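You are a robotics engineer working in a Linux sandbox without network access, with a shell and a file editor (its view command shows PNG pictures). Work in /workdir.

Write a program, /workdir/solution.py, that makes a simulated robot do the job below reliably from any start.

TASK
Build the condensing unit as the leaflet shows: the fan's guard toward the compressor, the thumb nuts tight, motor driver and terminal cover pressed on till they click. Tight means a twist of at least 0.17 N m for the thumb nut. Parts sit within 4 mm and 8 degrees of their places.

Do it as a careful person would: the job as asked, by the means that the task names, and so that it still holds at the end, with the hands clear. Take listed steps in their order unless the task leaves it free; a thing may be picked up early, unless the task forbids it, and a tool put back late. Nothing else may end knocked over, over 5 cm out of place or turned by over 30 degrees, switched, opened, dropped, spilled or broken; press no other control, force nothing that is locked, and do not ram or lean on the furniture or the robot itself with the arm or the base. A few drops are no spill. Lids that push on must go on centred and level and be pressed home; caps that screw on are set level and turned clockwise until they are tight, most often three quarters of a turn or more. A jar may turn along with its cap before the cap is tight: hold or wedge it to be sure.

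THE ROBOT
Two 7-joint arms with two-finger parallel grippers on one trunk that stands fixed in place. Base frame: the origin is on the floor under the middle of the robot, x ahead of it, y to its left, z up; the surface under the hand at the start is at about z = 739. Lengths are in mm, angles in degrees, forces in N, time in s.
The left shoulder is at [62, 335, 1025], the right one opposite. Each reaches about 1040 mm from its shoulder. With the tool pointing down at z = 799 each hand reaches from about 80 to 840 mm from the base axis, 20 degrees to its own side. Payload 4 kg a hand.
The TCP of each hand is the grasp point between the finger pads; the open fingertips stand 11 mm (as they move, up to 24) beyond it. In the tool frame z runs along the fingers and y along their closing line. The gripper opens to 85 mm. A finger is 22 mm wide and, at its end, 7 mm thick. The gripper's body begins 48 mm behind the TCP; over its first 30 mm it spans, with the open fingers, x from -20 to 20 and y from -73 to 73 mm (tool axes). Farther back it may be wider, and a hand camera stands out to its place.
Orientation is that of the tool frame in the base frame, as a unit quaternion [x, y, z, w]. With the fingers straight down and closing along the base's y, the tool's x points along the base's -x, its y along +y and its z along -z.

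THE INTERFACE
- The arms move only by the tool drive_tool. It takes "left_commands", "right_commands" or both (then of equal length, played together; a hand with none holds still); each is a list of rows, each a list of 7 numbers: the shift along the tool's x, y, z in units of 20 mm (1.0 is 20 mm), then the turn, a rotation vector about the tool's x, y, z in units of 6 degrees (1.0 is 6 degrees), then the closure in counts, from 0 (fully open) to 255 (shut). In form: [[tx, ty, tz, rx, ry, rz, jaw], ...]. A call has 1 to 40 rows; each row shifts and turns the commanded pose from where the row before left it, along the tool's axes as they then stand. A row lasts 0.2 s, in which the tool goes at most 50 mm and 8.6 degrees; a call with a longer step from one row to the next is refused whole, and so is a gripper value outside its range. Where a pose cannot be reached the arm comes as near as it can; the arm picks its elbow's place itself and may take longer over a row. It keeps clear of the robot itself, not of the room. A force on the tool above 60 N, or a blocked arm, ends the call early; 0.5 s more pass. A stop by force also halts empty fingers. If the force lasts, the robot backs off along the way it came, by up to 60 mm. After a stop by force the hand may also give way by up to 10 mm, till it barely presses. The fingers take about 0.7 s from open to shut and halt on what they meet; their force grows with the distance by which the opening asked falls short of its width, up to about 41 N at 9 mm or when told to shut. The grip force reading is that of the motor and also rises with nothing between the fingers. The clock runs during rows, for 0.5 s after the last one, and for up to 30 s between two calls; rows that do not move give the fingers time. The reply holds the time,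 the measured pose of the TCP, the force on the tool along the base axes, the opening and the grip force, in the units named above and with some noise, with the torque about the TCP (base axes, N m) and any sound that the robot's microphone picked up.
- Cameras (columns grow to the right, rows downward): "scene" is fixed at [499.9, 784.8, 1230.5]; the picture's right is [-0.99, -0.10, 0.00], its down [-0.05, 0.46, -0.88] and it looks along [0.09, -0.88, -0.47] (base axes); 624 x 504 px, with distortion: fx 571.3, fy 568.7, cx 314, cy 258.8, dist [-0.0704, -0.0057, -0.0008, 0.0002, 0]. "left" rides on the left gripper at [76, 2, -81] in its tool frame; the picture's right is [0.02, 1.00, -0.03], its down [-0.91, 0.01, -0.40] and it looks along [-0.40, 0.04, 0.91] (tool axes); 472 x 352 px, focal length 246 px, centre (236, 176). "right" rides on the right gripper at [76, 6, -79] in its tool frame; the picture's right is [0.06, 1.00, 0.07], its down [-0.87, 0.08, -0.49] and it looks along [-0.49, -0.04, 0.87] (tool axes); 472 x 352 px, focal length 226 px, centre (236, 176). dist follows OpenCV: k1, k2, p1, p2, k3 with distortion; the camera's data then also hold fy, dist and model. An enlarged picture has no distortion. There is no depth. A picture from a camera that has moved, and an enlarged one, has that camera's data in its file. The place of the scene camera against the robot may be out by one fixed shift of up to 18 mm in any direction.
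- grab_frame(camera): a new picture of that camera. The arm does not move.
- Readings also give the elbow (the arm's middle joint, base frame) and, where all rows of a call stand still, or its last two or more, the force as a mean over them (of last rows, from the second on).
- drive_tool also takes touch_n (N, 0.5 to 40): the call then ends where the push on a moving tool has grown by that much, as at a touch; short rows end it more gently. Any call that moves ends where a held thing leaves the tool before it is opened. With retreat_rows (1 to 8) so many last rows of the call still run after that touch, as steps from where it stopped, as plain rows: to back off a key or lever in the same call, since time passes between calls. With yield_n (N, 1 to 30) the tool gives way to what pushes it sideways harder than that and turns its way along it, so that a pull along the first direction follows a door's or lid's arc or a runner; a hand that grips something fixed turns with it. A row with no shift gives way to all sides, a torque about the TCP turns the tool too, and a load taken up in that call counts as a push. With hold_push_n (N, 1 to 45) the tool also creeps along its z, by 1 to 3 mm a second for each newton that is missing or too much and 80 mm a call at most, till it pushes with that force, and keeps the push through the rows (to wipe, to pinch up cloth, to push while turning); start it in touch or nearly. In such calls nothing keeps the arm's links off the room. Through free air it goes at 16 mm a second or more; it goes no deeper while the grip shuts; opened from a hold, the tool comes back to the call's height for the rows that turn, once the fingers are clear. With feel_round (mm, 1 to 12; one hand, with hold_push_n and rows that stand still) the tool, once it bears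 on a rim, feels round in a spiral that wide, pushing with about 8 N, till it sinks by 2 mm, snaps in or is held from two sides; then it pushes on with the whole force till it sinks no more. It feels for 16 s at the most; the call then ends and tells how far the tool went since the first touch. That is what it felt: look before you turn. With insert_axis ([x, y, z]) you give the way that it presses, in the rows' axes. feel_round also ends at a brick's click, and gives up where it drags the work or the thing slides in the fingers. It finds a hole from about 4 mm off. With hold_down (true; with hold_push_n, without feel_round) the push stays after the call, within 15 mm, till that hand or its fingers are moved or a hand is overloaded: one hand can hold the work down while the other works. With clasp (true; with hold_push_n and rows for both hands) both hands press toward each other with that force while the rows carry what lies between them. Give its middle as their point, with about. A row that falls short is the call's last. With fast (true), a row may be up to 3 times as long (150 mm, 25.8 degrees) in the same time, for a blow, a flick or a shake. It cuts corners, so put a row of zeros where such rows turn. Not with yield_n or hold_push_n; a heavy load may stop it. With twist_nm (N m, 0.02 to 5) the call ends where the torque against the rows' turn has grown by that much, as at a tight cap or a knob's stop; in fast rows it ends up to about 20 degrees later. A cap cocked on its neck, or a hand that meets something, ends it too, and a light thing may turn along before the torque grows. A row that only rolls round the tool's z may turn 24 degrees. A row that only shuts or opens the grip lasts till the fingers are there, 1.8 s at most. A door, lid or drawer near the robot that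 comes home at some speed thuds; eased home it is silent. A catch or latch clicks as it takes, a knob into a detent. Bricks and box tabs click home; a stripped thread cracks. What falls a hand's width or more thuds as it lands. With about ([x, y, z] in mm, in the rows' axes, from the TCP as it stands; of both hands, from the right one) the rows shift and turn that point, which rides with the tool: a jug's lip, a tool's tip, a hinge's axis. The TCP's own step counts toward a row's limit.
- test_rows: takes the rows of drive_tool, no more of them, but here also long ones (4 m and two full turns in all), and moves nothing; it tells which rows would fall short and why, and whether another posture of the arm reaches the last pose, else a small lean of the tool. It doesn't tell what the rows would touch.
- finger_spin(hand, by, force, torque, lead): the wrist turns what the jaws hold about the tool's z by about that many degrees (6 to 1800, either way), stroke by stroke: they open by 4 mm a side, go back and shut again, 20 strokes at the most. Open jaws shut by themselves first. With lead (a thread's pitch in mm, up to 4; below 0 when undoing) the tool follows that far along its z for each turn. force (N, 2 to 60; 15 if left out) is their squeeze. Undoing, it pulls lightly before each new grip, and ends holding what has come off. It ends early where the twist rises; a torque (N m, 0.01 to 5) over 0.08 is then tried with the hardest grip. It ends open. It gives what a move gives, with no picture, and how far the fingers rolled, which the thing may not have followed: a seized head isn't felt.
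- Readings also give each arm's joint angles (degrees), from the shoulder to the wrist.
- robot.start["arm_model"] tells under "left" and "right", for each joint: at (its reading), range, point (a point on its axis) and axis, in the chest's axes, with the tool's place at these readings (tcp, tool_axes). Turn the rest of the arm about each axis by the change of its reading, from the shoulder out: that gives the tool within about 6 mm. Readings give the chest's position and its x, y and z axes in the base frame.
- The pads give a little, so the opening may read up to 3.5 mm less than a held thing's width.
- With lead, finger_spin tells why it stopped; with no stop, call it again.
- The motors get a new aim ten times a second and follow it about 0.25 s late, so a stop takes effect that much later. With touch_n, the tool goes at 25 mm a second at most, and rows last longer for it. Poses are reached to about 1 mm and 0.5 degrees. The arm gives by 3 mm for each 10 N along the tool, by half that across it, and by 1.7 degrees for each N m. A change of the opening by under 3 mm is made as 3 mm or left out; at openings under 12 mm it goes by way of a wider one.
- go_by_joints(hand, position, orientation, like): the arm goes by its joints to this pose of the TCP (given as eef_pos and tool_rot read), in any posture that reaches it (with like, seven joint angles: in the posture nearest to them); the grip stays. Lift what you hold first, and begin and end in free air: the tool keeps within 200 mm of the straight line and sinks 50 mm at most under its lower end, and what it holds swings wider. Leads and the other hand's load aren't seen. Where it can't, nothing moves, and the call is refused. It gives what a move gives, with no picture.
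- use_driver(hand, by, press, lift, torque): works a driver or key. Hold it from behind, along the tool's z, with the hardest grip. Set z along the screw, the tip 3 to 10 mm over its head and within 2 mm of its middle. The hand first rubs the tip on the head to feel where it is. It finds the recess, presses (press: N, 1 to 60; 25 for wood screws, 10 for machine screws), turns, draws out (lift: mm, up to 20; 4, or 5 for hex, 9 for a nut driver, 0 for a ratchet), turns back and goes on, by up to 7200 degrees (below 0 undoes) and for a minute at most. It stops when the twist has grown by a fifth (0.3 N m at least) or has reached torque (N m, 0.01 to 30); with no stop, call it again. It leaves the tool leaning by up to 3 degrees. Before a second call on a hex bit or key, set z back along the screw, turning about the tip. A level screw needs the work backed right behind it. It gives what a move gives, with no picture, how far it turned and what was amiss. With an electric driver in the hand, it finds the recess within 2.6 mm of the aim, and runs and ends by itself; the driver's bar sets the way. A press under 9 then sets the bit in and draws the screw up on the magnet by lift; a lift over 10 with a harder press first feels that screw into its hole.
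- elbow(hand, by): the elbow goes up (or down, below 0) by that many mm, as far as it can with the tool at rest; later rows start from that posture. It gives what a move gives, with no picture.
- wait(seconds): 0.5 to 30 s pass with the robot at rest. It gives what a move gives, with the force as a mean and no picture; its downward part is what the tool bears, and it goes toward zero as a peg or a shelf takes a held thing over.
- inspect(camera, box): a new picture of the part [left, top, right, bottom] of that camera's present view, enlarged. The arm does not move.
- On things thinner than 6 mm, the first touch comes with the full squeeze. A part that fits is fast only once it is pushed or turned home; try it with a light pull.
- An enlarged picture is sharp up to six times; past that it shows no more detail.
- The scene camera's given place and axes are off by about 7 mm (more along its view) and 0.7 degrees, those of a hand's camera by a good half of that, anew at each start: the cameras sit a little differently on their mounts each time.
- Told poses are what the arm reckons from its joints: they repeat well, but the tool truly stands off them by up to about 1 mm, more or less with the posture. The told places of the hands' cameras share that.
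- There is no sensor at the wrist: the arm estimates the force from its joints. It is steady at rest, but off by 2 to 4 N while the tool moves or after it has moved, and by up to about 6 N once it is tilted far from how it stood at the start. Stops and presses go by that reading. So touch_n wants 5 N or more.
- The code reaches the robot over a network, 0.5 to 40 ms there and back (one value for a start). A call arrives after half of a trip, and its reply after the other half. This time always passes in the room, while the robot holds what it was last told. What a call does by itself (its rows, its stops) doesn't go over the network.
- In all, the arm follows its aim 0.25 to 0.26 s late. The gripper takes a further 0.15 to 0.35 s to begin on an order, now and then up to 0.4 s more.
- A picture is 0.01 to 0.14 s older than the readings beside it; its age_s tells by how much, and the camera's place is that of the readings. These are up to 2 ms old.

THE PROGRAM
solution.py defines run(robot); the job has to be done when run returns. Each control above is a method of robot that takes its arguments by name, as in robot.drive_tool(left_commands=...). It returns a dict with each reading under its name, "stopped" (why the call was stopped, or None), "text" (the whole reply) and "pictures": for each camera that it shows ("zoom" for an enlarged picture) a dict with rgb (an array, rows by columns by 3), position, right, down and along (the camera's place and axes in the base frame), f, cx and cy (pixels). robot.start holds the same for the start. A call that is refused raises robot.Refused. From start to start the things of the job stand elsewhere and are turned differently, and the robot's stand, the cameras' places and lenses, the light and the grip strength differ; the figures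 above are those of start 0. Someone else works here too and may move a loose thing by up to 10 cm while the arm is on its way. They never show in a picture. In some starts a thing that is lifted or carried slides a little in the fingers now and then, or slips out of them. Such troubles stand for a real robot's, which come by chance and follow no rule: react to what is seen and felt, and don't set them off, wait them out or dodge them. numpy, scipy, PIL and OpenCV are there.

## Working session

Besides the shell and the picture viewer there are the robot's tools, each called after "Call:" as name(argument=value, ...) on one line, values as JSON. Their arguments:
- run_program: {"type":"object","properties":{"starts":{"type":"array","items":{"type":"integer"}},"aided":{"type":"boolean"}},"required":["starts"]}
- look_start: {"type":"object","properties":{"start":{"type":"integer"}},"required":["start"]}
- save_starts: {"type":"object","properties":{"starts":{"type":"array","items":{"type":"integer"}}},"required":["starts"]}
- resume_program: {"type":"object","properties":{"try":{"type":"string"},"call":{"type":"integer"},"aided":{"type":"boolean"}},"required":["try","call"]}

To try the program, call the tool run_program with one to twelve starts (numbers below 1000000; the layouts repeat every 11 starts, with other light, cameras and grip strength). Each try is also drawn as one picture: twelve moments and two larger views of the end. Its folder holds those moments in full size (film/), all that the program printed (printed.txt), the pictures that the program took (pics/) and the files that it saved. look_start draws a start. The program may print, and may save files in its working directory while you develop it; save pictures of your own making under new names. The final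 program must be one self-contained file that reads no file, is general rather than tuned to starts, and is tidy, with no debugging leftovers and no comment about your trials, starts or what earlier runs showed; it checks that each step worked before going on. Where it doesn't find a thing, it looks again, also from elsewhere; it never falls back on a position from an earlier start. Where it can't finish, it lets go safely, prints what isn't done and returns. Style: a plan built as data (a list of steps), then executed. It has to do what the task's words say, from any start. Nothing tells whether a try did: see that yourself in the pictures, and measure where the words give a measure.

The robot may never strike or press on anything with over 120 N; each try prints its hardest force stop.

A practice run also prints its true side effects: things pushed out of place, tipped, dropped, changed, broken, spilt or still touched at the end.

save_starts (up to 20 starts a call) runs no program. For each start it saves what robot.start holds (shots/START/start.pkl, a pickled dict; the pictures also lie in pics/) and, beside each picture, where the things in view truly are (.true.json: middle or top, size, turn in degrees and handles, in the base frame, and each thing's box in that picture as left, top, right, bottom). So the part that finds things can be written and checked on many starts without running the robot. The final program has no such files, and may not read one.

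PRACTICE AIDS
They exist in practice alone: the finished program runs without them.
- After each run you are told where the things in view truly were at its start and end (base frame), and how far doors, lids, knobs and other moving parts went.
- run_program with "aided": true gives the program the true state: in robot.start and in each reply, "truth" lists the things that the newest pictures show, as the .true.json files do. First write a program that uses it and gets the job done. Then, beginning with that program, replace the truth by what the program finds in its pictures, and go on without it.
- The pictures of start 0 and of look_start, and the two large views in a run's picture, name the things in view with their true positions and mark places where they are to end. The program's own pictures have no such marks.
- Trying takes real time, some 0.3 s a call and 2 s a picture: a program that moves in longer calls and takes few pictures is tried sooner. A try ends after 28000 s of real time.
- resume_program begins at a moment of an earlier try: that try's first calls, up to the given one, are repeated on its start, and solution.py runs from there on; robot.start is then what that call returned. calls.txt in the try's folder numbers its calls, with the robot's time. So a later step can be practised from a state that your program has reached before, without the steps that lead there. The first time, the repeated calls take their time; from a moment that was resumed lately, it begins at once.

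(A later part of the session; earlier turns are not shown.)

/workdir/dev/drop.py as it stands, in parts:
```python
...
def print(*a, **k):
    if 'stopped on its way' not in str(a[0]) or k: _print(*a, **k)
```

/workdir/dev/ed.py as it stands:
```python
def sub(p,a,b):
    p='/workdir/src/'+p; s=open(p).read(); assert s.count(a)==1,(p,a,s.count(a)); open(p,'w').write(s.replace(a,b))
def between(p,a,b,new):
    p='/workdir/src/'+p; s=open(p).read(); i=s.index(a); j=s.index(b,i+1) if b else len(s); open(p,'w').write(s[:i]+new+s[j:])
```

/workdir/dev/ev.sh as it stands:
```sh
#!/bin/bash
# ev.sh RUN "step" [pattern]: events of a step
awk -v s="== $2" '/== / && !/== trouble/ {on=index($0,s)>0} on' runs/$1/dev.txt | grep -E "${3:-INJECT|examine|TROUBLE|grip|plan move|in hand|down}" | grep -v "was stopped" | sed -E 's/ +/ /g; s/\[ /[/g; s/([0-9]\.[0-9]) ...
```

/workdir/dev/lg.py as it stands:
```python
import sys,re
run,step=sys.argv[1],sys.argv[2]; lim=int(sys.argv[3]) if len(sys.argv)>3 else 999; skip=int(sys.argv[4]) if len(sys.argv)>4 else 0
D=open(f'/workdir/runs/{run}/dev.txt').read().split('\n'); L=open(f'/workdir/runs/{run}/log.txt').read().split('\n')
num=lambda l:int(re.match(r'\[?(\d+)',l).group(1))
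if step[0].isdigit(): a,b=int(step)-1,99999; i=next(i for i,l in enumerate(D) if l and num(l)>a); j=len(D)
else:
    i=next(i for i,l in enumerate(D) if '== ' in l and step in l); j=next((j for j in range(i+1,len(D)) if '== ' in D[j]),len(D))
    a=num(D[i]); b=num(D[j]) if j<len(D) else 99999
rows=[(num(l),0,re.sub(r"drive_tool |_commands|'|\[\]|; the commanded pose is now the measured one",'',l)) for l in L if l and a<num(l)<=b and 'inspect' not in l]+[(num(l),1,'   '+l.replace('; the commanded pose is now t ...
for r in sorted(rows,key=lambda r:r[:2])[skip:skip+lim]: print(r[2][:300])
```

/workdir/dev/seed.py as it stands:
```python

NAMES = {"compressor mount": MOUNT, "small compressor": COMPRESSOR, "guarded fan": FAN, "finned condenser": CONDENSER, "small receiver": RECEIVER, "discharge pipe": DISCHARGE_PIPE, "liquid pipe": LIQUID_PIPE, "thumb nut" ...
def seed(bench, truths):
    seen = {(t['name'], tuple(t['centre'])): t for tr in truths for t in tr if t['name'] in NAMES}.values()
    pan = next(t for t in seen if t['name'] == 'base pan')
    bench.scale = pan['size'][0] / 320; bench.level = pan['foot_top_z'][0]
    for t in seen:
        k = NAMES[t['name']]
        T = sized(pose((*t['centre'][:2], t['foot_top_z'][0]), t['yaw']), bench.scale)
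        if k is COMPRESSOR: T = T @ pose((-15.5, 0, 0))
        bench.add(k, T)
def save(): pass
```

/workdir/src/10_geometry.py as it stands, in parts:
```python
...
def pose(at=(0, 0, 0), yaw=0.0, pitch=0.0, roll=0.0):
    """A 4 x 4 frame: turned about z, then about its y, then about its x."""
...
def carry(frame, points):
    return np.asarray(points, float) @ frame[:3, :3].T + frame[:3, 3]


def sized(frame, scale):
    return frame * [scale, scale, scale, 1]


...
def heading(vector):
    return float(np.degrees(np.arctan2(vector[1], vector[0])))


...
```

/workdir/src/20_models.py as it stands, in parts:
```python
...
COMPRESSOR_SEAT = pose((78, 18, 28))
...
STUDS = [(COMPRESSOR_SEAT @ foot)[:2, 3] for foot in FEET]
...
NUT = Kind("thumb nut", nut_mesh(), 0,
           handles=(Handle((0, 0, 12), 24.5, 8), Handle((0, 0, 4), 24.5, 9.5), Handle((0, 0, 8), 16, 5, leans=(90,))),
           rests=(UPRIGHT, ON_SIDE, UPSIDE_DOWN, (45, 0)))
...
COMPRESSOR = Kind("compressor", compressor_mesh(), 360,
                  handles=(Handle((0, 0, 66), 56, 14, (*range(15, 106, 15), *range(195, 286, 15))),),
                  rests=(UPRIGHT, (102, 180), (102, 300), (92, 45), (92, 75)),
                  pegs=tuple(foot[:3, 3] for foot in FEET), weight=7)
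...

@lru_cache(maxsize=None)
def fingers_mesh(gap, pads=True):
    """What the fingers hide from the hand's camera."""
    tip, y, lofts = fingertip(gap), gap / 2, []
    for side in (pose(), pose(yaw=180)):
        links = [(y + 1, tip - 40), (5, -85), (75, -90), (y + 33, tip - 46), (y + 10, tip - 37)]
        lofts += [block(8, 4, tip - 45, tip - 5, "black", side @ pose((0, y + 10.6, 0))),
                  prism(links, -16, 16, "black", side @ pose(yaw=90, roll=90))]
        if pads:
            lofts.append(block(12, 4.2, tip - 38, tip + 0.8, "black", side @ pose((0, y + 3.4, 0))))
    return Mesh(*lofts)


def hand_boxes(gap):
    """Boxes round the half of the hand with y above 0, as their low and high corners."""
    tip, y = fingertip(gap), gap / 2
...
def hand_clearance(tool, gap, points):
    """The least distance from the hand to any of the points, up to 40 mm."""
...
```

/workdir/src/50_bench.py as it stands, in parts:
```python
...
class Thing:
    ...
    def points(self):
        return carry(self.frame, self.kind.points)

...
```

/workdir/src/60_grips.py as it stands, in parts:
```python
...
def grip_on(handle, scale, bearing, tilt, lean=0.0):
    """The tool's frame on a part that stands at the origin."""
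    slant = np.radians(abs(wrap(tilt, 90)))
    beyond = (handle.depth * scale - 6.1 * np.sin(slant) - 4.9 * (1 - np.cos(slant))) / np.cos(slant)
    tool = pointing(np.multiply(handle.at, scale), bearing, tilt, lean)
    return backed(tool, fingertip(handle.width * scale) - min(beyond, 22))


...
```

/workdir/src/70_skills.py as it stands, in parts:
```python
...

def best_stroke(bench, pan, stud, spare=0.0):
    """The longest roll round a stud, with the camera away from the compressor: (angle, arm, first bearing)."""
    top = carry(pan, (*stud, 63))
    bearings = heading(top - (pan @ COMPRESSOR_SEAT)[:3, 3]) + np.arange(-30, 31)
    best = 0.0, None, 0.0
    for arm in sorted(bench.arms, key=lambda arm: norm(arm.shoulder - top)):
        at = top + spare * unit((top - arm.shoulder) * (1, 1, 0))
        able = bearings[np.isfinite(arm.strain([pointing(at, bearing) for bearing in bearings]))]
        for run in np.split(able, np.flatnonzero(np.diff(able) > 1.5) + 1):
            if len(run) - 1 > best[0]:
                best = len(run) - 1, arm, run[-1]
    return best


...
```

Call:
run_program(starts=[200,201,202,203], aided=true)

```text
start 200: the program ran to its end; ended at 1553 s after 577 calls; force stops 0; side effects: none; picture: runs/032_start200/film.png
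truly, at the start (base frame, mm): compressor mount middle [600.0, -98.0, 743.0], turned -90.0 degrees; compressor mount middle [643.0, -213.0, 743.0], turned -92.0 degrees; compressor mount middle [650.0, -422.0, 743.0], turned -136.0 degrees; small compressor middle [763.0, -293.0, 791.0], turned -72.0 degrees; guarded fan middle [848.0, 171.0, 780.0], turned -76.0 degrees; finned condenser middle [652.0, 307.0, 805.0], turned 84.0 degrees; small receiver middle [712.0, 240.0, 805.0], turned 63.0 degrees; discharge pipe middle [659.0, 370.0, 762.0], turned 174.0 degrees; liquid pipe middle [592.0, 248.0, 763.0], turned 174.0 degrees; thumb nut middle [538.0, -136.0, 743.0], turned -56.0 degrees; thumb nut middle [523.0, -239.0, 743.0], turned -75.0 degrees; thumb nut middle [483.0, -389.0, 743.0], turned -126.0 degrees; terminal cover middle [606.0, -403.0, 744.0], turned -89.0 degrees; motor driver middle [780.0, -428.0, 760.0], turned 15.0 degrees; parts board middle [652.0, 304.0, 743.0], turned -96.0 degrees; base pan middle [764.0, -47.0, 756.0], turned -82.0 degrees
truly, at the end (base frame, mm): compressor mount middle [622.0, -114.0, 755.0], turned -137.0 degrees; compressor mount middle [705.0, -49.0, 755.0], turned -77.0 degrees; compressor mount middle [608.0, -8.0, 755.0], turned -121.0 degrees; small compressor middle [639.0, -70.0, 818.0], turned -112.0 degrees; guarded fan middle [705.0, 81.0, 792.0], turned -112.0 degrees; finned condenser middle [718.0, 112.0, 811.0], turned 68.0 degrees; small receiver middle [605.0, 65.0, 811.0], turned 77.0 degrees; discharge pipe middle [716.0, 23.0, 885.0], turned -130.0 degrees; liquid pipe middle [634.0, 99.0, 886.0], turned -130.0 degrees; thumb nut middle [706.0, -49.0, 774.0], turned 6.0 degrees; thumb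 nut middle [608.0, -9.0, 774.0], turned 58.0 degrees; terminal cover middle [636.0, -64.0, 853.0], turned -29.0 degrees; motor driver middle [547.0, -52.0, 772.0], turned 67.0 degrees; parts board middle [652.0, 304.0, 743.0], turned -96.0 degrees
Trouble with 'set the compressor': the compressor is not where it was.
Trouble with 'tighten thumb nut 2': the thumb nut is not on its stud.
The condensing unit is built.

start 201: the program ran to its end; ended at 1366 s after 487 calls; force stops 0; side effects: none; picture: runs/032_start201/film.png
truly, at the start (base frame, mm): compressor mount middle [569.0, 12.0, 753.0], turned -56.0 degrees; compressor mount middle [632.0, -164.0, 753.0], turned -92.0 degrees; compressor mount middle [679.0, -150.0, 753.0], turned -51.0 degrees; small compressor middle [828.0, -114.0, 799.0], turned -91.0 degrees; guarded fan middle [666.0, 349.0, 789.0], turned -96.0 degrees; finned condenser middle [677.0, 495.0, 812.0], turned 79.0 degrees; small receiver middle [728.0, 427.0, 812.0], turned 65.0 degrees; discharge pipe middle [688.0, 554.0, 771.0], turned 169.0 degrees; liquid pipe middle [615.0, 445.0, 772.0], turned 169.0 degrees; thumb nut middle [540.0, -52.0, 753.0], turned -64.0 degrees; thumb nut middle [580.0, -51.0, 753.0], turned -62.0 degrees; thumb nut middle [556.0, -150.0, 753.0], turned -48.0 degrees; terminal cover middle [691.0, -195.0, 754.0], turned -91.0 degrees; motor driver middle [903.0, -262.0, 769.0], turned -37.0 degrees; base pan middle [684.0, 140.0, 766.0], turned -80.0 degrees
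truly, at the end (base frame, mm): compressor mount middle [691.0, 119.0, 764.0], turned -47.0 degrees; compressor mount middle [640.0, 33.0, 764.0], turned -90.0 degrees; compressor mount middle [592.0, 122.0, 764.0], turned -28.0 degrees; small compressor middle [640.0, 78.0, 825.0], turned -92.0 degrees; guarded fan middle [666.0, 349.0, 789.0], turned -96.0 degrees; finned condenser middle [677.0, 495.0, 812.0], turned 79.0 degrees; small receiver middle [728.0, 427.0, 812.0], turned 65.0 degrees; discharge pipe middle [688.0, 554.0, 771.0], turned 169.0 degrees; liquid pipe middle [615.0, 445.0, 772.0], turned 169.0 degrees; thumb nut middle [640.0, 34.0, 783.0], turned -117.0 degrees; thumb nut middle [692.0, 119.0, 783.0], turned -101.0 degrees; thumb nut middle [592.0, 121.0, 789.0], turned -51.0 degrees; terminal cover middle [691.0, -195.0, 754.0], turned -91.0 degrees; motor driver middle [903.0, -262.0, 769.0], turned -37.0 degrees; parts board middle [676.0, 492.0, 753.0], turned -101.0 degrees
Trouble with 'set mount 2': the fingers did not get hold of the mount.
Trouble with 'tighten thumb nut 2': the thumb nut is not on its stud.
Trouble with 'tighten thumb nut 2': the thumb nut is not seen on its stud.
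Trouble with 'tighten thumb nut 2': the thumb nut is not seen on its stud.
Trouble with 'tighten thumb nut 2': the thumb nut is not seen on its stud.
Trouble with 'tighten thumb nut 2': the thumb nut is not seen on its stud.
Trouble with 'tighten thumb nut 2': the thumb nut is not seen on its stud.
Trouble with 'tighten thumb nut 2': the thumb nut is not seen on its stud.
Not done: tighten thumb nut 2; tighten thumb nut 3; set the motor driver; press the motor driver home; set the terminal cover; press the terminal cover home; set the fan; set the receiver; set the condenser; set the liquid pipe; set the discharge pipe.

start 202: the program ran to its end; ended at 1756 s after 693 calls; force stops 0; side effects: none; picture: runs/032_start202/film.png
truly, at the start (base frame, mm): compressor mount middle [554.0, -301.0, 745.0], turned -58.0 degrees; compressor mount middle [534.0, -137.0, 745.0], turned -71.0 degrees; compressor mount middle [606.0, -256.0, 745.0], turned -89.0 degrees; small compressor middle [775.0, -236.0, 795.0], turned -80.0 degrees; guarded fan middle [671.0, 231.0, 784.0], turned -95.0 degrees; finned condenser middle [710.0, 373.0, 810.0], turned 89.0 degrees; small receiver middle [778.0, 307.0, 810.0], turned 67.0 degrees; discharge pipe middle [711.0, 438.0, 765.0], turned 179.0 degrees; liquid pipe middle [651.0, 306.0, 766.0], turned 179.0 degrees; thumb nut middle [583.0, -209.0, 745.0], turned -94.0 degrees; thumb nut middle [537.0, -248.0, 745.0], turned -114.0 degrees; thumb nut middle [577.0, -104.0, 745.0], turned -105.0 degrees; terminal cover middle [635.0, -414.0, 746.0], turned -101.0 degrees; motor driver middle [764.0, -341.0, 762.0], turned 10.0 degrees; base pan middle [752.0, 13.0, 759.0], turned -80.0 degrees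; parts board middle [710.0, 368.0, 744.0], turned -91.0 degrees
truly, at the end (base frame, mm): compressor mount middle [607.0, -38.0, 757.0], turned -16.0 degrees; compressor mount middle [716.0, -56.0, 757.0], turned -147.0 degrees; compressor mount middle [646.0, -143.0, 757.0], turned -100.0 degrees; small compressor middle [653.0, -94.0, 824.0], turned -100.0 degrees; guarded fan middle [685.0, 75.0, 796.0], turned -99.0 degrees; finned condenser middle [691.0, 110.0, 816.0], turned 80.0 degrees; small receiver middle [587.0, 37.0, 816.0], turned 82.0 degrees; discharge pipe middle [710.0, 18.0, 894.0], turned -117.0 degrees; liquid pipe middle [609.0, 78.0, 895.0], turned -117.0 degrees; thumb nut middle [716.0, -57.0, 778.0], turned 81.0 degrees; thumb nut middle [607.0, -39.0, 778.0], turned 162.0 degrees; thumb nut middle [646.0, -142.0, 778.0], turned 102.0 degrees; terminal cover middle [648.0, -89.0, 860.0], turned -40.0 degrees; motor driver middle [555.0, -98.0, 775.0], turned 80.0 degrees; parts board middle [709.0, 368.0, 744.0], turned -91.0 degrees
Trouble with 'set thumb nut 1': the right arm was stopped on its way.
Trouble with 'set thumb nut 1': the thumb nut has slipped.
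Trouble with 'tighten thumb nut 3': the thumb nut is not on its stud.
Trouble with 'set the terminal cover': the fingers did not get hold of the terminal cover.
The condensing unit is built.

start 203: the program ran to its end; ended at 1577 s after 603 calls; force stops 0; side effects: none; picture: runs/032_start203/film.png
truly, at the start (base frame, mm): compressor mount middle [629.0, -245.0, 752.0], turned -69.0 degrees; compressor mount middle [566.0, -268.0, 752.0], turned -98.0 degrees; compressor mount middle [604.0, -350.0, 752.0], turned -105.0 degrees; small compressor middle [729.0, -256.0, 801.0], turned -99.0 degrees; guarded fan middle [810.0, 173.0, 790.0], turned -93.0 degrees; finned condenser middle [680.0, 336.0, 815.0], turned 96.0 degrees; small receiver middle [754.0, 281.0, 815.0], turned -153.0 degrees; discharge pipe middle [674.0, 400.0, 771.0], turned -174.0 degrees; liquid pipe middle [632.0, 265.0, 772.0], turned -173.0 degrees; thumb nut middle [506.0, -164.0, 752.0], turned -102.0 degrees; thumb nut middle [537.0, -235.0, 752.0], turned -84.0 degrees; thumb nut middle [543.0, -384.0, 752.0], turned -63.0 degrees; terminal cover middle [654.0, -371.0, 753.0], turned -96.0 degrees; motor driver middle [676.0, -441.0, 769.0], turned 41.0 degrees; parts board middle [681.0, 332.0, 752.0], turned -84.0 degrees; base pan middle [738.0, -18.0, 766.0], turned -95.0 degrees
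truly, at the end (base frame, mm): compressor mount middle [720.0, -77.0, 764.0], turned -113.0 degrees; compressor mount middle [640.0, -148.0, 764.0], turned -66.0 degrees; compressor mount middle [619.0, -42.0, 764.0], turned -64.0 degrees; small compressor middle [655.0, -103.0, 829.0], turned -109.0 degrees; guarded fan middle [712.0, 55.0, 802.0], turned -109.0 degrees; finned condenser middle [723.0, 87.0, 821.0], turned 71.0 degrees; small receiver middle [612.0, 33.0, 821.0], turned -143.0 degrees; discharge pipe middle [726.0, -4.0, 898.0], turned -127.0 degrees; liquid pipe middle [639.0, 70.0, 899.0], turned -126.0 degrees; thumb nut middle [721.0, -77.0, 784.0], turned 175.0 degrees; thumb nut middle [640.0, -148.0, 784.0], turned 52.0 degrees; thumb nut middle [619.0, -42.0, 784.0], turned -75.0 degrees; terminal cover middle [651.0, -97.0, 864.0], turned -44.0 degrees; motor driver middle [560.0, -91.0, 781.0], turned 71.0 degrees; parts board middle [681.0, 332.0, 752.0], turned -84.0 degrees
Trouble with 'set mount 3': the mount has slipped or met something.
The condensing unit is built.
```

```bash
cd /workdir; W=150 dev/ev.sh 032_start201 "tighten thumb nut" "nut |tighten|TROUBLE" | grep -v "sight thumb" | head -70
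```

```text
[237] == tighten thumb nut 1 429
[243] nut [-1.0 -0.0 -1.8] 0.9 [[733.0, 98.0, 789.0], -45.0, 0]
[243] tighten left 60 5.13
[249] nut [-0.0 -0.1 -0.9] 0.9 [[733.0, 98.0, 788.0], 43.0, 0]
[249] tighten left 60 4.18
[255] nut [-0.2 -0.6 -0.9] 0.9 [[733.0, 97.0, 787.0], 136.0, 0]
[255] tighten left 60 3.2
[261] nut [-1.2 -0.8 -0.4] 0.8 [[732.0, 96.0, 786.0], -147.0, 0]
[261] tighten left 60 2.74
[267] nut [-0.9 -0.9 -0.7] 0.9 [[731.0, 95.0, 785.0], -43.0, 0]
[267] tighten left 60 2.01
[273] nut [-0.8 -0.6 -0.9] 0.9 [[730.0, 95.0, 785.0], 49.0, 0]
[273] tighten left 60 1.08
[279] nut [-1. -0.5 -0.7] 0.9 [[729.0, 94.0, 784.0], 177.0, 0]
[279] tighten left 60 0.36
[285] nut [-0.7 -0.6 -0.8 ] 0.9 [[728.0, 93.0, 783.0], -96.0, 0]
[285] tighten left 60 -0.44
[291] nut [-1.8 -1.5 -0.5 ] 0.9 [[727.0, 92.0, 783.0], -129.0, 0]
[291] tighten left 60 -0.94
[297] nut [-1.9 -1.6 -0.3 ] 0.9 [[725.0, 91.0, 783.0], -129.0, 0]
[297] tighten left 60 -1.24
[303] nut [-1.1 -0.6 0.4] 0.9 [[723.0, 90.0, 783.0], -129.0, 0]
[303] tighten left 60 -0.78
[304] == tighten thumb nut 2 848
[306] TROUBLE the thumb nut is not on its stud
[317] == tighten thumb nut 2 876
[323] nut [0.3 1.2 -1.9] 0.9 [[675.0, 2.0, 789.0], -18.0, 0]
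[323] tighten left 60 5.05
[329] nut [-0.9 0.3 -0.4] 0.8 [[674.0, 3.0, 788.0], 62.0, 0]
[329] tighten left 60 4.57
[335] nut [-1.8 1.3 -1.3] 0.9 [[672.0, 4.0, 787.0], 122.0, 0]
[335] tighten left 60 3.22
[341] nut [-0.8 0.5 -0.4] 0.9 [[671.0, 5.0, 786.0], -177.0, 0]
[341] tighten left 60 2.74
[347] nut [-4.9 -0.6 -3.7] 0.4 [[667.0, 8.0, 785.0], -119.0, 0]
[347] TROUBLE the thumb nut is not seen on its stud
[357] == tighten thumb nut 2 1081
[363] nut [0.2 0.8 -1.3] 0.9 [[667.0, 8.0, 785.0], -119.0, 0]
[363] tighten left 60 1.38
[369] nut [-2.3 1.2 0.5] 0.7 [[664.0, 11.0, 784.0], -45.0, 0]
[369] tighten left 60 1.98
[375] nut [-1.2 1.7 -2.4] 0.9 [[663.0, 11.0, 783.0], 17.0, 0]
[375] tighten left 60 -0.48
[381] nut [-2.0 1.8 0.5] 0.8 [[661.0, 14.0, 783.0], -89.0, 0]
[381] tighten left 60 0.08
[387] nut [-0.0 -0.6 -1.4] 0.4 [[657.0, 17.0, 783.0], -113.0, 0]
[387] TROUBLE the thumb nut is not seen on its stud
[398] == tighten thumb nut 2 1302
[404] nut [0.4 0.5 -0.9] 0.9 [[657.0, 17.0, 783.0], -113.0, 0]
[404] tighten left 60 -0.88
[410] nut [-0.4 -0.1 -2.4] 0.5 [[652.0, 21.0, 783.0], -112.0, 0]
[410] TROUBLE the thumb nut is not seen on its stud
[420] == tighten thumb nut 2 1393
[426] nut [-0.1 0.4 0.2] 0.9 [[652.0, 21.0, 783.0], -112.0, 0]
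[426] tighten left 60 -0.63
[432] nut [-4.8 -0.2 -5.1] 0.4 [[648.0, 26.0, 783.0], -113.0, 0]
[432] TROUBLE the thumb nut is not seen on its stud
[442] == tighten thumb nut 2 1487
[448] nut [-0.1 0.1 0.1] 0.9 [[648.0, 26.0, 783.0], -113.0, 0]
[448] tighten left 60 -0.47
[454] nut [-4.7 -0.4 -3.0] 0.4 [[644.0, 30.0, 783.0], -114.0, 0]
[454] TROUBLE the thumb nut is not seen on its stud
[464] == tighten thumb nut 2 1578
[470] nut [0.1 0.6 -0.5] 0.9 [[644.0, 30.0, 783.0], -114.0, 0]
[470] tighten left 60 -1.06
[476] nut [-4.9 -0.5 -4.1 ] 0.5 [[640.0, 34.0, 783.0], -117.0, 0]
[476] TROUBLE the thumb nut is not seen on its stud
```

```bash
cd /workdir && python3 dev/lg.py 032_start201 443 16 | cut -c1-230; for n in 200 202 203; do echo $n; W=150 dev/ev.sh 032_start$n "tighten thumb nut" "  nut |== t|TROUBLE" | sed -E 's/^\[[0-9]+\] nut \[[^]]*\] ([0-9.]+) \[\[([0-9-]+).0, ([0-9-]+).0, ([0-9]+).0\], ([0-9-]+).0.*/\2,\3,\4:\5/' | tr '\n' ' '; echo; done
```

```text
443 {left: 39} 1227.3 [647.7, 26.2, 833.5] [1.5, 1.2, 0.0] [-0.08, 0.06, 0.1] 31.2 0.0 [16.0, 63.8, -35.0, 46.9, 31.8, 76.6, 79.5] 
   [444] sight thumb nut [648.24  26.04 775.29] -5.06 moved [-0.4  -0.27  0.   -0.   -0.    0.12] support 0.83
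445 {left: 6} 1229.2 [648.0, 25.9, 803.2] [1.8, 0.2, 1.9] [-0.02, 0.15, 0.12] 31.2 0.0 [15.8, 65.6, -34.3, 48.7, 32.3, 73.1, 78.9] 
447 {left: 10} 1231.7 [648.0, 22.1, 804.1] [2.9, -4.1, 1.1] [0.16, 0.07, -0.15] 31.2 0.0 [19.4, 63.5, -23.8, 49.2, 22.8, 70.6, 23.1] 
   [448]   nut [-0.13  0.15  0.16] 0.92 [[648.0, 26.0, 783.0], -113.0, 0]
   [448]   tighten left 60 -0.47
449 {left: 1} 1233.0 [647.7, 22.1, 804.2] [4.5, -8.5, 1.5] [0.27, 0.01, -0.35] 31.2 0.1 [19.4, 63.7, -23.8, 48.8, 22.7, 71.1, 23.3] 
450 {left: 37, twist_nm: 1.2} 1247.9 [648.1, 30.2, 802.8] [-0.3, 0.9, 0.4] [-0.12, -0.24, 0.13] 30.4 0.1 [8.9, 72.9, -62.0, 49.6, 58.7, 81.2, 68.9] 
451 {left: 3} 1249.0 [647.6, 27.6, 802.5] [-0.6, 3.6, 1.0] [0.05, 0.17, 0.14] 31.2 1.4 [9.5, 73.1, -61.9, 48.8, 58.7, 81.8, 69.5] 
453 {left: 10} 1251.6 [648.5, 24.0, 803.9] [1.7, 0.5, 0.8] [-0.06, 0.11, 0.05] 30.4 0.0 [11.2, 70.5, -53.6, 48.3, 50.6, 78.6, 12.1] 
   [454]   nut [-4.79 -0.4  -3.08] 0.48 [[644.0, 30.0, 783.0], -114.0, 0]
   [454] TROUBLE the thumb nut is not seen on its stud
   [454] == trouble 1551
455 {left: 36} 1259.9 [520.0, 192.5, 1046.3] [2.1, 0.8, -0.1] [-0.05, -0.07, -0.05] 85.1 0.0 [-50.5, 12.8, -76.6, 115.5, 34.8, 26.9, -31.2] 
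   [456] sight base pan [630.83 160.51 746.22] -91.38 moved [-3.7  -3.47  0.    0.   -0.   -0.37] support 0.8
457 {left: 27} 1266.4 [388.7, 459.7, 1025.4] [1.0, 0.0, 0.2] [0.06, -0.03, 0.11] 85.1 0.1 [-76.8, 21.9, -74.1, 100.5, 21.7, 74.1, -22.5] 
200
[226] == tighten thumb nut 1 557 715,-50,781:-86 715,-50,780:-33 714,-51,779:25 714,-51,778:91 714,-52,777:150 713,-52,776:-153 712,-53,775:-77 710,-54,774:-10 709,-54,774:-20 708,-55,774:-21 707,-55,774:-21 [293] == tighten thumb nut 2 1000 [295] TROUBLE the thumb nut is not on its stud [295] == trouble 1005 [304] == tighten thumb nut 2 1026 624,-119,781:-47 624,-119,780:27 624,-119,779:83 624,-119,778:146 624,-119,777:-155 624,-118,776:-96 624,-118,775:-33 624,-117,774:26 623,-115,774:-4 622,-113,774:-4 [367] == tighten thumb nut 3 1502 608,-9,781:-8 608,-9,780:52 608,-8,779:112 608,-9,778:173 608,-9,777:-127 608,-9,776:-68 608,-9,775:-8 608,-9,774:68 608,-9,774:63 608,-9,774:61 608,-9,774:57 
202
[324] == tighten thumb nut 1 676 723,-58,784:120 723,-58,783:173 722,-58,782:-124 722,-58,781:-62 722,-59,780:-7 721,-59,779:69 720,-60,778:129 720,-60,778:120 719,-61,778:85 719,-61,778:66 [388] == tighten thumb nut 2 1037 649,-146,784:106 649,-146,783:172 649,-146,782:-128 649,-146,781:-72 648,-146,780:-9 648,-145,779:52 648,-145,778:122 647,-144,778:102 646,-142,778:102 [443] == tighten thumb nut 3 1443 [445] TROUBLE the thumb nut is not on its stud [445] == trouble 1449 [450] == tighten thumb nut 3 1463 607,-39,784:164 607,-39,783:-130 607,-39,782:-70 607,-39,781:-9 607,-39,780:50 607,-39,779:110 607,-39,778:-177 607,-39,778:164 607,-39,778:162 607,-39,778:162 
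203
[251] == tighten thumb nut 1 515 729,-80,792:-100 729,-81,791:-28 729,-81,790:28 729,-81,789:105 728,-81,788:164 728,-82,787:-134 728,-82,786:-60 727,-83,785:15 726,-84,784:150 724,-84,784:146 723,-85,784:140 723,-85,784:140 [324] == tighten thumb nut 2 1010 642,-156,792:163 642,-155,791:-92 641,-155,790:44 641,-155,789:133 641,-154,789:-91 641,-154,788:-1 641,-153,787:103 641,-153,786:-166 641,-152,785:-90 641,-151,784:57 641,-150,784:56 640,-148,784:52 [397] == tighten thumb nut 3 1631 619,-42,792:40 619,-42,791:103 619,-42,790:163 619,-42,789:-136 619,-42,788:-75 619,-42,787:-12 619,-42,786:43 619,-42,785:104 619,-42,784:-71 619,-42,784:-74 619,-42,784:-75 
```

```bash
cd /workdir && cat > dev/y8.py <<'EOF'
exec(open('/workdir/dev/lib.py').read())
print(' '*9,*['%4d'%b for b in range(-80,81,10)])
for s in (0.927,1,1.07):
    pan=sized(pose(),s); C=pan@COMPRESSOR_SEAT; P=carry(C,COMPRESSOR.points)
    for k,stud in enumerate(STUDS):
        at=carry(pan,(*stud,31)); h=heading(at-C[:3,3])
        print('%.2f nut%d'%(s,k+1),*['%4.1f'%hand_clearance(pose(at)@grip_on(NUT.handles[0],s,h+b,0),24.5*s+8,P[P[:,2]>at[2]+8]) for b in range(-80,81,10)])
EOF
python3 dev/y8.py; grep -h "drive_tool.*: 10}" runs/032_start20[0-3]/log.txt | grep -E " 3[0-9]\.[0-9] 0\.[0-9] " | awk '{print $1,$6,$7,$8,$9,$10,$11,$12,$13,$14}' | awk 'NR%3==0' | head -50
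```

```text
           -80  -70  -60  -50  -40  -30  -20  -10    0   10   20   30   40   50   60   70   80
0.93 nut1  0.0  0.0  0.0  0.0  0.0  0.0  0.2  7.2  7.2  7.2  7.2  5.7  0.1  0.0  0.0  0.0  0.0
0.93 nut2  0.0  0.0  0.0  0.0  0.1  5.6 10.0 12.4 12.0  7.4  0.2  0.0  0.0  0.0  0.0  0.0  0.0
0.93 nut3  0.0  0.0  0.0  0.0  0.2  5.5  9.8  7.2  7.2  7.2  7.2  5.7  0.2  0.0  0.0  0.0  0.0
1.00 nut1  0.0  0.0  0.0  0.0  0.0  0.0  0.0  0.0  0.0  0.0  0.0  2.8  1.2  0.0  0.0  0.0  0.0
1.00 nut2  0.0  0.0  0.0  0.0  1.2  7.3 11.5 14.3 13.7  7.9  0.6  0.0  0.0  0.0  0.0  0.0  0.0
1.00 nut3  0.0  0.0  0.0  0.0  1.1  7.4  8.5  0.0  0.0  0.5  0.5  0.0  0.0  0.0  0.0  0.0  0.0
1.07 nut1  0.0  0.0  0.0  0.0  0.0  0.0  0.0  0.0  0.0  0.0  0.0  4.2  2.5  0.0  0.0  0.0  0.0
1.07 nut2  0.0  0.0  0.0  0.0  2.6  8.3 12.8 15.0 14.9  8.0  0.9  0.0  0.0  0.0  0.0  0.0  0.0
1.07 nut3  0.0  0.0  0.0  0.0  2.5  5.4  6.9  1.5  1.2  3.4  3.7  1.9  0.8  0.0  0.0  0.0  0.0
243 [713.1, -54.4, 795.6] [-1.5, -0.4, -0.9] [0.12, 0.05, 0.18]
261 [710.8, -54.2, 793.4] [0.3, -0.4, -0.2] [0.04, 0.15, 0.12]
279 [708.3, -52.9, 795.2] [-1.8, 0.3, -2.3] [0.17, -0.18, 0.03]
311 [621.9, -122.6, 804.2] [1.8, -3.2, 2.6] [0.0, 0.19, 0.03]
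329 [622.1, -121.7, 801.2] [-1.5, -3.0, 0.5] [0.02, -0.2, -0.02]
347 [622.4, -120.8, 798.4] [0.6, -2.7, 0.8] [0.23, 0.03, -0.03]
365 [621.7, -116.8, 794.5] [2.9, -3.5, -0.8] [-0.09, 0.18, -0.05]
387 [608.4, -8.6, 800.5] [-1.4, -0.1, -3.9] [0.09, -0.03, 0.19]
405 [608.2, -8.6, 798.4] [1.1, 0.9, -0.5] [-0.01, 0.18, 0.1]
423 [608.6, -9.1, 794.3] [-0.9, -1.2, -2.5] [0.27, -0.11, -0.02]
242 [733.4, 97.5, 809.2] [1.4, 0.8, 0.1] [-0.16, 0.17, -0.03]
260 [730.8, 93.6, 807.0] [0.4, 0.1, 0.1] [-0.02, 0.07, -0.01]
278 [727.7, 90.0, 804.4] [1.0, 0.6, 0.6] [-0.11, -0.05, 0.06]
296 [726.4, 91.0, 803.3] [1.5, 1.5, 0.8] [-0.18, 0.16, 0.02]
328 [675.6, 0.9, 811.9] [2.7, -3.2, 3.2] [0.23, 0.06, -0.18]
346 [671.8, 3.7, 806.8] [2.0, 0.6, -1.2] [-0.06, 0.1, 0.15]
374 [664.4, 7.5, 806.8] [3.5, -1.9, 0.8] [-0.02, 0.19, -0.09]
403 [657.0, 12.7, 805.3] [4.0, -4.1, 0.7] [0.03, 0.17, -0.3]
431 [652.1, 20.3, 804.1] [0.3, 0.2, 0.8] [0.0, -0.09, 0.12]
469 [643.8, 26.0, 805.7] [3.7, -2.0, 0.2] [-0.09, 0.34, -0.16]
335 [721.9, -60.4, 800.3] [-0.6, -0.6, 0.0] [0.14, -0.09, 0.07]
353 [721.0, -62.6, 796.1] [-0.5, 0.9, 0.3] [-0.07, -0.22, 0.04]
372 [719.0, -59.3, 794.3] [0.1, -0.5, -0.7] [-0.03, 0.15, -0.04]
393 [648.6, -149.4, 807.3] [0.7, -2.3, -0.1] [0.1, 0.09, -0.03]
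411 [649.3, -149.7, 802.7] [1.5, -4.6, 0.2] [0.22, 0.22, -0.34]
429 [648.9, -149.4, 799.6] [0.7, -4.2, -0.6] [0.14, 0.14, -0.13]
456 [607.0, -37.3, 807.2] [-0.8, 0.1, 0.1] [0.0, -0.09, 0.0]
474 [607.5, -38.6, 802.8] [-1.2, -0.6, 0.0] [0.1, -0.08, -0.04]
492 [607.1, -38.6, 799.3] [-0.7, -0.3, 0.8] [-0.02, 0.01, 0.01]
510 [607.7, -38.0, 798.6] [-0.3, 0.4, -0.3] [-0.12, -0.06, -0.05]
268 [726.6, -84.3, 805.6] [0.6, -0.2, -0.4] [-0.02, 0.12, -0.21]
286 [726.1, -84.7, 801.2] [0.6, 0.9, -0.5] [-0.14, 0.19, -0.08]
304 [724.8, -84.7, 803.8] [-1.1, 0.0, -1.0] [0.07, 0.02, -0.08]
322 [720.2, -84.6, 803.5] [-0.9, 0.1, -1.1] [-0.08, 0.11, -0.03]
341 [642.6, -159.5, 812.1] [1.2, -3.4, -1.2] [0.03, 0.19, -0.23]
359 [641.7, -157.5, 808.8] [1.2, -3.4, -0.1] [0.14, 0.11, -0.27]
377 [642.1, -156.4, 806.2] [1.6, -4.7, 0.7] [0.17, 0.18, -0.25]
395 [641.1, -152.9, 804.6] [0.8, -3.7, -1.7] [0.17, 0.32, -0.31]
414 [618.5, -42.3, 811.6] [0.6, -1.0, -1.6] [0.14, 0.24, -0.01]
432 [618.8, -42.7, 807.7] [-0.5, -0.6, -0.7] [0.05, 0.01, -0.12]
450 [620.0, -42.9, 805.4] [0.0, 0.0, -1.1] [0.05, 0.18, -0.28]
```

```bash
cd /workdir && cat > /tmp/e6.py <<'EOF'
exec(open('/workdir/dev/ed.py').read())
sub('70_skills.py','''def best_stroke(bench, pan, stud, spare=0.0):
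    """The longest roll round a stud, with the camera away from the compressor: (angle, arm, first bearing)."""
    top = carry(pan, (*stud, 63))
    bearings = heading(top - (pan @ COMPRESSOR_SEAT)[:3, 3]) + np.arange(-30, 31)
''','''@lru_cache(maxsize=None)
def free_bearings(x, y, scale):
    """The bearings on the pan in which a hand on the nut at x, y keeps clear of the compressor's body."""
    body = carry(COMPRESSOR_SEAT, COMPRESSOR.points[COMPRESSOR.points[:, 2] < 95]) - (x, y, 31)
    body, handle = body[body[:, 2] > 8] * scale, NUT.handles[0]
    bearings = heading((x, y) - COMPRESSOR_SEAT[:2, 3]) + np.arange(-35, 36)
    return bearings[[hand_clearance(grip_on(handle, scale, bearing, 0), handle.width * scale + 8, body) > 3.5
                     for bearing in bearings]]


def best_stroke(bench, pan, stud, spare=0.0):
    """The longest roll round a stud, with the camera away from the compressor: (angle, arm, first bearing)."""
    top = carry(pan, (*stud, 63))
    bearings = heading(pan[:, 0]) + free_bearings(*stud, bench.scale)
''')
EOF
python3 /tmp/e6.py; cat > dev/y8.py <<'EOF'
exec(open('/workdir/dev/lib.py').read())
for s in (0.92,1,1.08): print([(round(f[0]),round(f[-1]),len(f)) for f in (free_bearings(*st,s) for st in STUDS)])
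EOF
python3 dev/y8.py; grep -h "gauge left\|draw near" runs/032*/dev.txt; cat dev/plan_test.py | head -30; grep -n "best_stroke" src/*.py
```

```text
[(105, 153, 49), (-33, 15, 49), (-153, -86, 68)]
[(105, 155, 51), (-35, 16, 52), (-155, -85, 71)]
[(105, 155, 51), (-35, 16, 52), (-155, -85, 71)]
[41] gauge left [ 0.06 -0.11  0.  ] [764.19 -46.92 736.06] 97.78
[119] draw near ((-130, 90, 0), array([ 47., -36.,  12.]), -27.09600354881104, [])
[36] gauge left [ 0.14 -0.08  0.  ] [684.41 140.98 745.66] 92.98
[159] draw near ((-30, -15, 0), array([47., 73., 12.]), -5.400187246174838, [])
[37] gauge left [-0.   -0.18  0.  ] [751.98  12.96 737.7 ] 102.57
[118] draw near ((-120, 0, 0), array([ 47., -36.,  12.]), -17.372516331720846, ['thumb nut'])
[41] gauge left [-0.02  0.01  0.  ] [738.13 -18.25 744.79] 99.94
[180] draw near ((-80, 15, 0), array([ 48., -36.,  12.]), -11.6163423469052, [])
exec(open('dev/lib.py').read())
out=[]
def dev(*a): out.append(a[-1])
for n in range(11):
    b,wide,zoom=load_survey(n); t0=time.time(); out=[]; pan=b.first(PAN)
    for name,action,done,*args in PLAN[1:]:
        if action is install:
            seat,=args; frame=seat.frame(b)
            t=min([t for t in b.all(seat.kind) if not t.seat],key=lambda t:norm(t.at-frame[:3,3]))
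            o=Grips(b,t,t.frame).best(frame,seat.entry); o=o and o.note; t.frame=frame; t.seat=seat
            out.append(seat.kind.name.split()[-1][:4]+':'+(f'{o[0][0]}{o[2]}'+(f'/{o[4]}' if o[4] else '')+f'({o[5]+o[6]:.0f})' if o else 'NONE'))
        elif action is draw_near and not done(b):
            t1=time.time(); m,move,hit=plan_slide(b,pan); b.shift(pan,trail(pan.frame,carry(inv(pan.frame),m.at),move)[-1]); out.append(round(time.time()-t1,1))
        elif action is tighten: a=best_stroke(b,pan.frame,args[0].points[0][1][:2]); out.append(f'{a[1].name[0]}{a[0]}')
    print(n,*out,round(time.time()-t0))
src/70_skills.py:316:def best_stroke(bench, pan, stud, spare=0.0):
src/70_skills.py:353:        if norm(move) < least and all(best_stroke(bench, way[-1], stud, 12)[0] > 40 for stud in STUDS):
src/70_skills.py:408:    angle, arm, bearing = best_stroke(bench, pan.frame, stud)
src/80_plan.py:12:    return all(best_stroke(bench, bench.first(PAN).frame, stud, 3)[0] > 30 for stud in STUDS)
```

```bash
cd /workdir && time python3 dev/plan_test.py 2>&1 | sed -E 's/array//; s/np.float64//; s/(-?[0-9]+)\.[0-9]{5,}/\1/; s/ +/ /g' | cut -c1-330
```

```text
0 moun:r18(3) moun:r6(1) moun:r0(0) ((-70, -15, 0), ([ 47., -36., 12.]), -8, []) 1.2 comp:r0(0) nut:r0(2) nut:r0(1) nut:r6(1) r49 r49 r58 driv:r0(4) cove:r0(4) fan:l12(2) rece:l6(1) cond:l24(10) pipe:l6(3) pipe:l22/-0.4(13) 6
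1 moun:l18(2) moun:r12(2) moun:l6(1) ((-60, 30, 0), ([47., 72., 12.]), -10, []) 1.1 comp:l42(22) nut:l0(4) nut:r12(2) nut:l24(3) l50 l51 l70 driv:r30(9) cove:r18(6) fan:l12(2) rece:l0(0) cond:l18(10) pipe:l0(1) pipe:l12(4) 6
2 moun:r24(4) moun:r12(2) moun:r6(1) ((-140, 90, 0), ([ 47., -36., 12.]), -28, []) 3.9 comp:r6(1) nut:r0(2) nut:r6(1) nut:r-6(1) r50 l51 r70 driv:r6(4) cove:r0(4) fan:l24(3) rece:l0(0) cond:l0(8) pipe:l0(1) pipe:l18(7) 9
3 moun:l6(1) moun:r12(4) moun:r6(1) ((-30, 0, 0), ([ 47., -36., 12.]), -4, []) 0.8 comp:r30(4) nut:l0(5) nut:r6(1) nut:l0(0) l49 l49 r67 driv:r-42(10) cove:r12(5) fan:l0(0) rece:l0(0) cond:l0(8) pipe:l0(2) pipe:l0(2) 6
4 moun:l30(4) moun:r18(3) moun:r6(1) ((-120, 0, 0), ([ 47., -36., 12.]), -17, ['thumb nut']) 7.1 comp:r12(2) nut:NONE nut:r0(1) nut:r0(1) r49 r51 r70 driv:r0(3) cove:r0(4) fan:l0(0) rece:l6(2) cond:l0(7) pipe:l0(1) pipe:l-23/-0.4(13) 16
5 moun:r18(2) moun:r6(1) moun:r0(0) ((-90, 0, 0), ([47., 72., 12.]), -13, []) 1.5 comp:r6(1) nut:r0(4) nut:r0(1) nut:r-6(1) r50 r49 r70 driv:r0(3) cove:r0(4) fan:l18(2) rece:l6(1) cond:l18(8) pipe:l0(1) pipe:l-23/0.4(12) 3
6 moun:r12(2) moun:r0(0) moun:r0(0) ((-30, 0, 0), ([ 47., -36., 12.]), -3, []) 0.7 comp:r6(1) nut:r0(4) nut:r0(1) nut:r-6(1) r50 r51 r70 driv:r0(3) cove:r0(4) fan:l18(2) rece:l6(2) cond:l18(8) pipe:l0(4) pipe:l22/0.4(13) 2
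7 moun:l18(2) moun:r18(2) moun:r12(2) ((-100, 0, 0), ([ 47., -36., 12.]), -14, []) 1.8 comp:r-54(8) nut:l12(12) nut:l0(0) nut:r0(1) l50 l51 r70 driv:r12(5) cove:r6(4) fan:l0(0) rece:l0(0) cond:l0(6) pipe:l0(1) pipe:l0(2) 7
8 moun:r18(3) moun:r6(1) moun:r0(1) ((-80, 0, 0), ([ 47., -36., 12.]), -9, []) 1.4 comp:r6(1) nut:r0(2) nut:r0(3) nut:r0(1) r50 r50 r68 driv:r0(4) cove:r0(4) fan:l12(2) rece:l0(0) cond:l0(8) pipe:l0(1) pipe:l22/-0.4(13) 7
9 moun:l0(0) moun:l0(0) moun:l0(0) comp:l12(2) nut:l-6(2) nut:l0(0) nut:l6(1) l49 l51 l55 driv:l-30(9) cove:l0(4) fan:l0(0) rece:l0(0) cond:l0(8) pipe:l0(1) pipe:l0(1) 5
10 moun:r6(1) moun:r0(0) moun:r0(0) ((-20, 0, 0), ([ 47., -36., 12.]), -1, []) 0.8 comp:r12(2) nut:r0(4) nut:r0(1) nut:r0(1) r50 r48 r70 driv:r0(2) cove:r0(3) fan:l30(4) rece:l18(2) cond:l30(11) pipe:r24(5) pipe:r47/-0.4(19) 7
real	1m15.492s
user	1m34.268s
sys	0m0.313s
```

```bash
cd /workdir && W=170 dev/ev.sh 032_start200 "set the compressor" "grip|sight comp|TROU|examine"; W=170 dev/ev.sh 032_start201 "set mount 2" "grip|sight mount|TROU|examine"| head; W=170 dev/ev.sh 032_start202 "set the terminal" "grip|sight term|TROU|examine|down|hand"; W=170 dev/ev.sh 032_start202 "set thumb nut 1" "grip|TROU|examine|down|hand";  W=170 dev/ev.sh 032_start203 "set mount 3" "grip|TROU|examine|down|hand"
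```

```text
[130] grip compressor ('right', 0, 6, 6, 0.0, 0.5, 0.5)
[133] sight compressor [750.5 -279.7 735.9] -73.9 moved [-1.7 -7.2 0. -0. 0. -2.2] support 0.04
[133] TROUBLE the compressor is not where it was
[143] sight compressor [751.3 -276.5 735.9] -74.2 moved [-4.4 -5.4 0. -0. 0. -2.5] support 0.08
[151] examine compressor [762.6 -293.5 791.7 ] -> compressor [778.7 -377.0 777.2] tilt 94.4 bottom 0.0 support 0.0
[163] examine compressor [834.1 -329.5 791.7 ] -> compressor [839.1 -330.2 791.7 ] tilt 0.0 bottom 0.0 support 0.82
[165] grip compressor ('right', 0, 24, 24, 0.0, 1.7, 2.1)
[167] sight compressor [833.7 -315.5 735.9] -70.1 moved [-0.4 -0.0 -0. 0. -0. 0.1] support 0.8
[170] gripped -0.4 39.5 [0.7 0. -0.8 -0.0 0.2 -0.0] [-1.2 -0.5 -0.4]
[181] sight compressor [655.3 -61.9 763.3] -109.9 moved [0.6 0.1 -0. 0. -0. 0.0] support 0.67
[87] grip mount ('right', 0, 12, 12, 0.0, 2.0, 0.8)
[90] sight mount [679.7 -150.4 746.2] -0.3 moved [-0.0 0.3 0. -0. -0. -0.0] support 0.95
[93] gripped -4.5 0.0 [-0.0 0.3 0.3 0.2 0.0 0.2] [0. 1. 0.7]
[95] TROUBLE the fingers did not get hold of the mount
[102] sight mount [632.3 -164.3 746.2] 0.0 moved [0.1 0.2 0. -0. 0. 0.0] support 0.9
[104] sight mount [686.1 -149.1 746.2] -0.3 moved [6.4 1.3 0. 0. 0. 0. ] support 0.0
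[115] examine mount [679.7 -150.4 753.6] -> mount [632.3 -164.2 753.6] tilt 0.0 bottom 0.0 support 0.0
[127] examine mount [755. -200. 753.6] -> mount [756.8 -197.4 753.6] tilt 0.0 bottom 0.0 support 0.94
[129] grip mount ('right', 0, 12, 12, 0.0, 0.8, 0.8)
[131] sight mount [632.3 -164.2 746.2] -0.1 moved [0.0 0.0 0. -0. -0. -0.2] support 0.96
[538] grip terminal cover ('right', 0, 0, 0, 0.0, 0.0, 3.5)
[542] sight terminal cover [636.0 -414.9 738.3] -0.1 moved [0.0 -0.2 0. -0. -0. -0.4] support 0.9
[545] gripped -11.9 0.0 [-0.3 -0.2 -0.1 0. -0. 0.1] [-0.5 -0.9 0.3]
[547] TROUBLE the fingers did not get hold of the terminal cover
[553] sight terminal cover [628.6 -415.9 738.3] -0.1 moved [-7.3 -0.9 0. 0. 0. 0. ] support 0.0
[559] examine terminal cover [636.0 -414.9 747.5] -> terminal cover [680.4 -368.2 753.7] tilt 68.5 bottom 0.0 support 0.0
[571] examine terminal cover [585. -445. 747.5] -> terminal cover [584.0 -446.4 747.5] tilt 0.0 bottom 0.0 support 0.92
[573] grip terminal cover ('right', 0, 0, 0, 0.0, 0.0, 3.5)
[575] sight terminal cover [584.5 -446.4 738.3] 2.7 moved [0.5 0.0 -0. -0. 0. 0.1] support 0.89
[578] gripped -0.3 35.7 [-0.1 0.3 0.1 0.2 -0.2 0.1] [1.2 -1.1 0.1]
[580] in hand terminal cover [0.3 0.2 0.1 0.0 -0.3 0.0] support 0.9 [0.0 0.2 0.4 -0.1 -0.2 0.0] 0.96
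[582] in hand terminal cover [-0.6 0.1 -0.0 -0.1 -0.0 0.0] support 0.9 [-0.4 0.1 -0.4 -0.2 -0.0 -0.0] 0.97
[586] down [0.3 0.2 1.5] [-0.7 -0.9 4.9]
[587] down [0.3 0.1 1.4] [-1.6 -1.8 11.2]
[590] sight terminal cover [648.0 -88.2 852.1] -0.3 moved [-0.2 0.2 0. 0. -0. -0.3] support 0.92
[160] grip thumb nut ('right', 0, 0, 0, 0.0, 0.0, 7.6)
[165] gripped 0.8 35.7 [-0.1 0.3 -0.4 -0.3 0.0 -0.0] [0.5 -0.2 0.5]
[167] in hand thumb nut [-0.1 0.5 0.0 0.2 0.0 -0.1] support 0.8 slid [0.9 0.6 -1.0 -0.1 0.9 0.9 ] 0.93
[186] examine thumb nut [597.4 -194.7 834.8] -> thumb nut [584.8 -168.9 746.6] tilt 179.2 bottom 0.0 support 0.84
[198] examine fan [885. -560. 797.4] -> fan [852.8 -645.5 787.0] tilt 9.9 bottom 0.0 support 0.0
[204] examine fan [910. -560. 797.4] -> fan [854.5 -587.3 784.4] tilt 34.4 bottom 0.0 support 0.0
[212] examine fan [680. 245. 751.1] -> fan [670.9 231.2 785.4] tilt 0.0 bottom 0.0 support 0.99
[216] grip thumb nut ('right', 1, 61, -30, -0.0, 8.3, 2.0)
[223] gripped -1.1 35.9 [-0.2 0.2 0.2 -0.0 0.1 -0.3] [0.9 0.8 -0.9]
[224] TROUBLE the thumb nut has slipped
[243] examine thumb nut [583.5 -171.0 772.2] -> thumb nut [583.8 -170.6 747.2] tilt 175.8 bottom 0.0 support 0.81
[245] grip thumb nut ('right', 1, 51, -42, -0.0, 6.9, 2.7)
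[251] gripped -1.1 36.2 [-0.3 -0.1 0.2 0.0 0.0 0.0] [0.2 0.8 0. ]
[253] in hand thumb nut [1.2 -0.4 0.0 -0.0 -2.9 -0.3] support 0.9 [0.9 -0.4 0.5 -1.2 -2.8 0.8] 0.9
[256] in hand thumb nut [-0.3 -0.0 0.0 -0.0 0.3 -0.2] support 0.7 [-0.5 -0.0 0.2 -0.5 0.4 0.1] 0.79
[258] down [0.0 -0.0 -0.0] [0.7 -1.9 2.1]
[261] grip thumb nut ('right', 0, -36, 54, 0.0, 3.3, 5.1)
[267] gripped -1.1 34.5 [-0.1 0.2 -0.0 -0.2 0.0 -0.1] [-0.5 1.3 0.9]
[269] in hand thumb nut [0.2 0.4 -0.0 -0.0 0.6 -0.4] support 0.8 [1.1 0.5 -1.0 1.2 0.4 -0.5] 0.85
[272] in hand thumb nut [0.3 -0.2 0.0 0.0 0.6 0.2] support 0.8 [-1.2 -0.2 2.2 0.1 1.3 0.2] 0.88
[274] down stopped in row 8 (right hand): the force on the tool changed [0.9 0.4 1.7] [0.3 2.7 1. ]
[275] down [0.2 0.1 1.5] [-0.1 2.1 8.9]
[278] grip thumb nut ('right', 0, 0, 0, 0.0, 0.0, 7.5)
[284] gripped 0.4 35.9 [0.3 -0.7 -0.3 0.0 0.2 -0.1] [-0.2 0.3 0.5]
[286] in hand thumb nut [0.1 -0.9 0.0 0.0 0.4 0.1] support 0.8 [1.5 -1.1 -1.3 0.8 1.3 -0.3] 0.91
[288] in hand thumb nut [-0.3 0.0 0.0 -0.0 0.1 0.2] support 0.8 [0.7 0.0 -1.1 -1.7 0.4 0.3] 0.9
[291] down [0.3 0. -1.5] [1.5 -0.7 0.1]
[118] grip mount ('right', 0, 0, 0, 0.0, 0.0, 0.1)
[123] gripped -0.0 25.3 [0.4 -0.1 0.0 -0.2 0.1 -0.2] [-0.4 -0.9 0. ]
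[125] in hand mount [0.0 -0.3 0.1 0.1 -0.0 -0.0] support 0.9 [-0.2 -0.3 0.4 0.1 -0.2 0.3] 0.95
[127] in hand mount [-0.6 0.3 0.0 -0.2 0.0 0.0] support 0.9 [-0.9 0.3 0.4 -0.5 -0.1 0.8] 0.95
[130] down stopped in row 9 (right hand): the held thing left the tool; [0.7 0.8 12.2] [0. -0.4 0.8]
[131] down stopped in row 4 (right hand): the force on the tool changed [0.6 0.6 12.2] [-0.6 -0.7 0.8]
[132] TROUBLE the mount has slipped or met something
[143] examine mount [698.7 -62.3 847.7] -> mount [698.2 -62.2 764.7] tilt 179.6 bottom 12.0 support 0.91
[157] examine thumb nut [505. -165. 755.2] -> thumb nut [506.2 -164.4 752.6] tilt 0.0 bottom 0.0 support 0.91
[163] examine thumb nut [535. -235. 756.4] -> thumb nut [536.2 -235.3 752.6] tilt 0.0 bottom 0.0 support 0.88
[165] grip mount ('right', 0, 0, 0, 0.0, 0.0, 0.1)
[170] gripped -0.9 20.6 [0.1 -0.1 0.0 -0.2 -0.0 -0.0] [0.1 -0.3 -0.1]
[172] in hand mount [0.0 0.2 0.2 -0.1 0.3 0.4] support 0.9 [-0.5 0.2 1.0 -0.1 -0.1 1. ] 0.95
[174] in hand mount [0.1 -0.3 0.0 -0.3 0.0 0.2] support 0.9 [0.0 -0.3 0.2 -0.7 -0.0 0.1] 0.93
[177] down [-0.4 0.2 0.2] [-1. -0.5 2.3]
```

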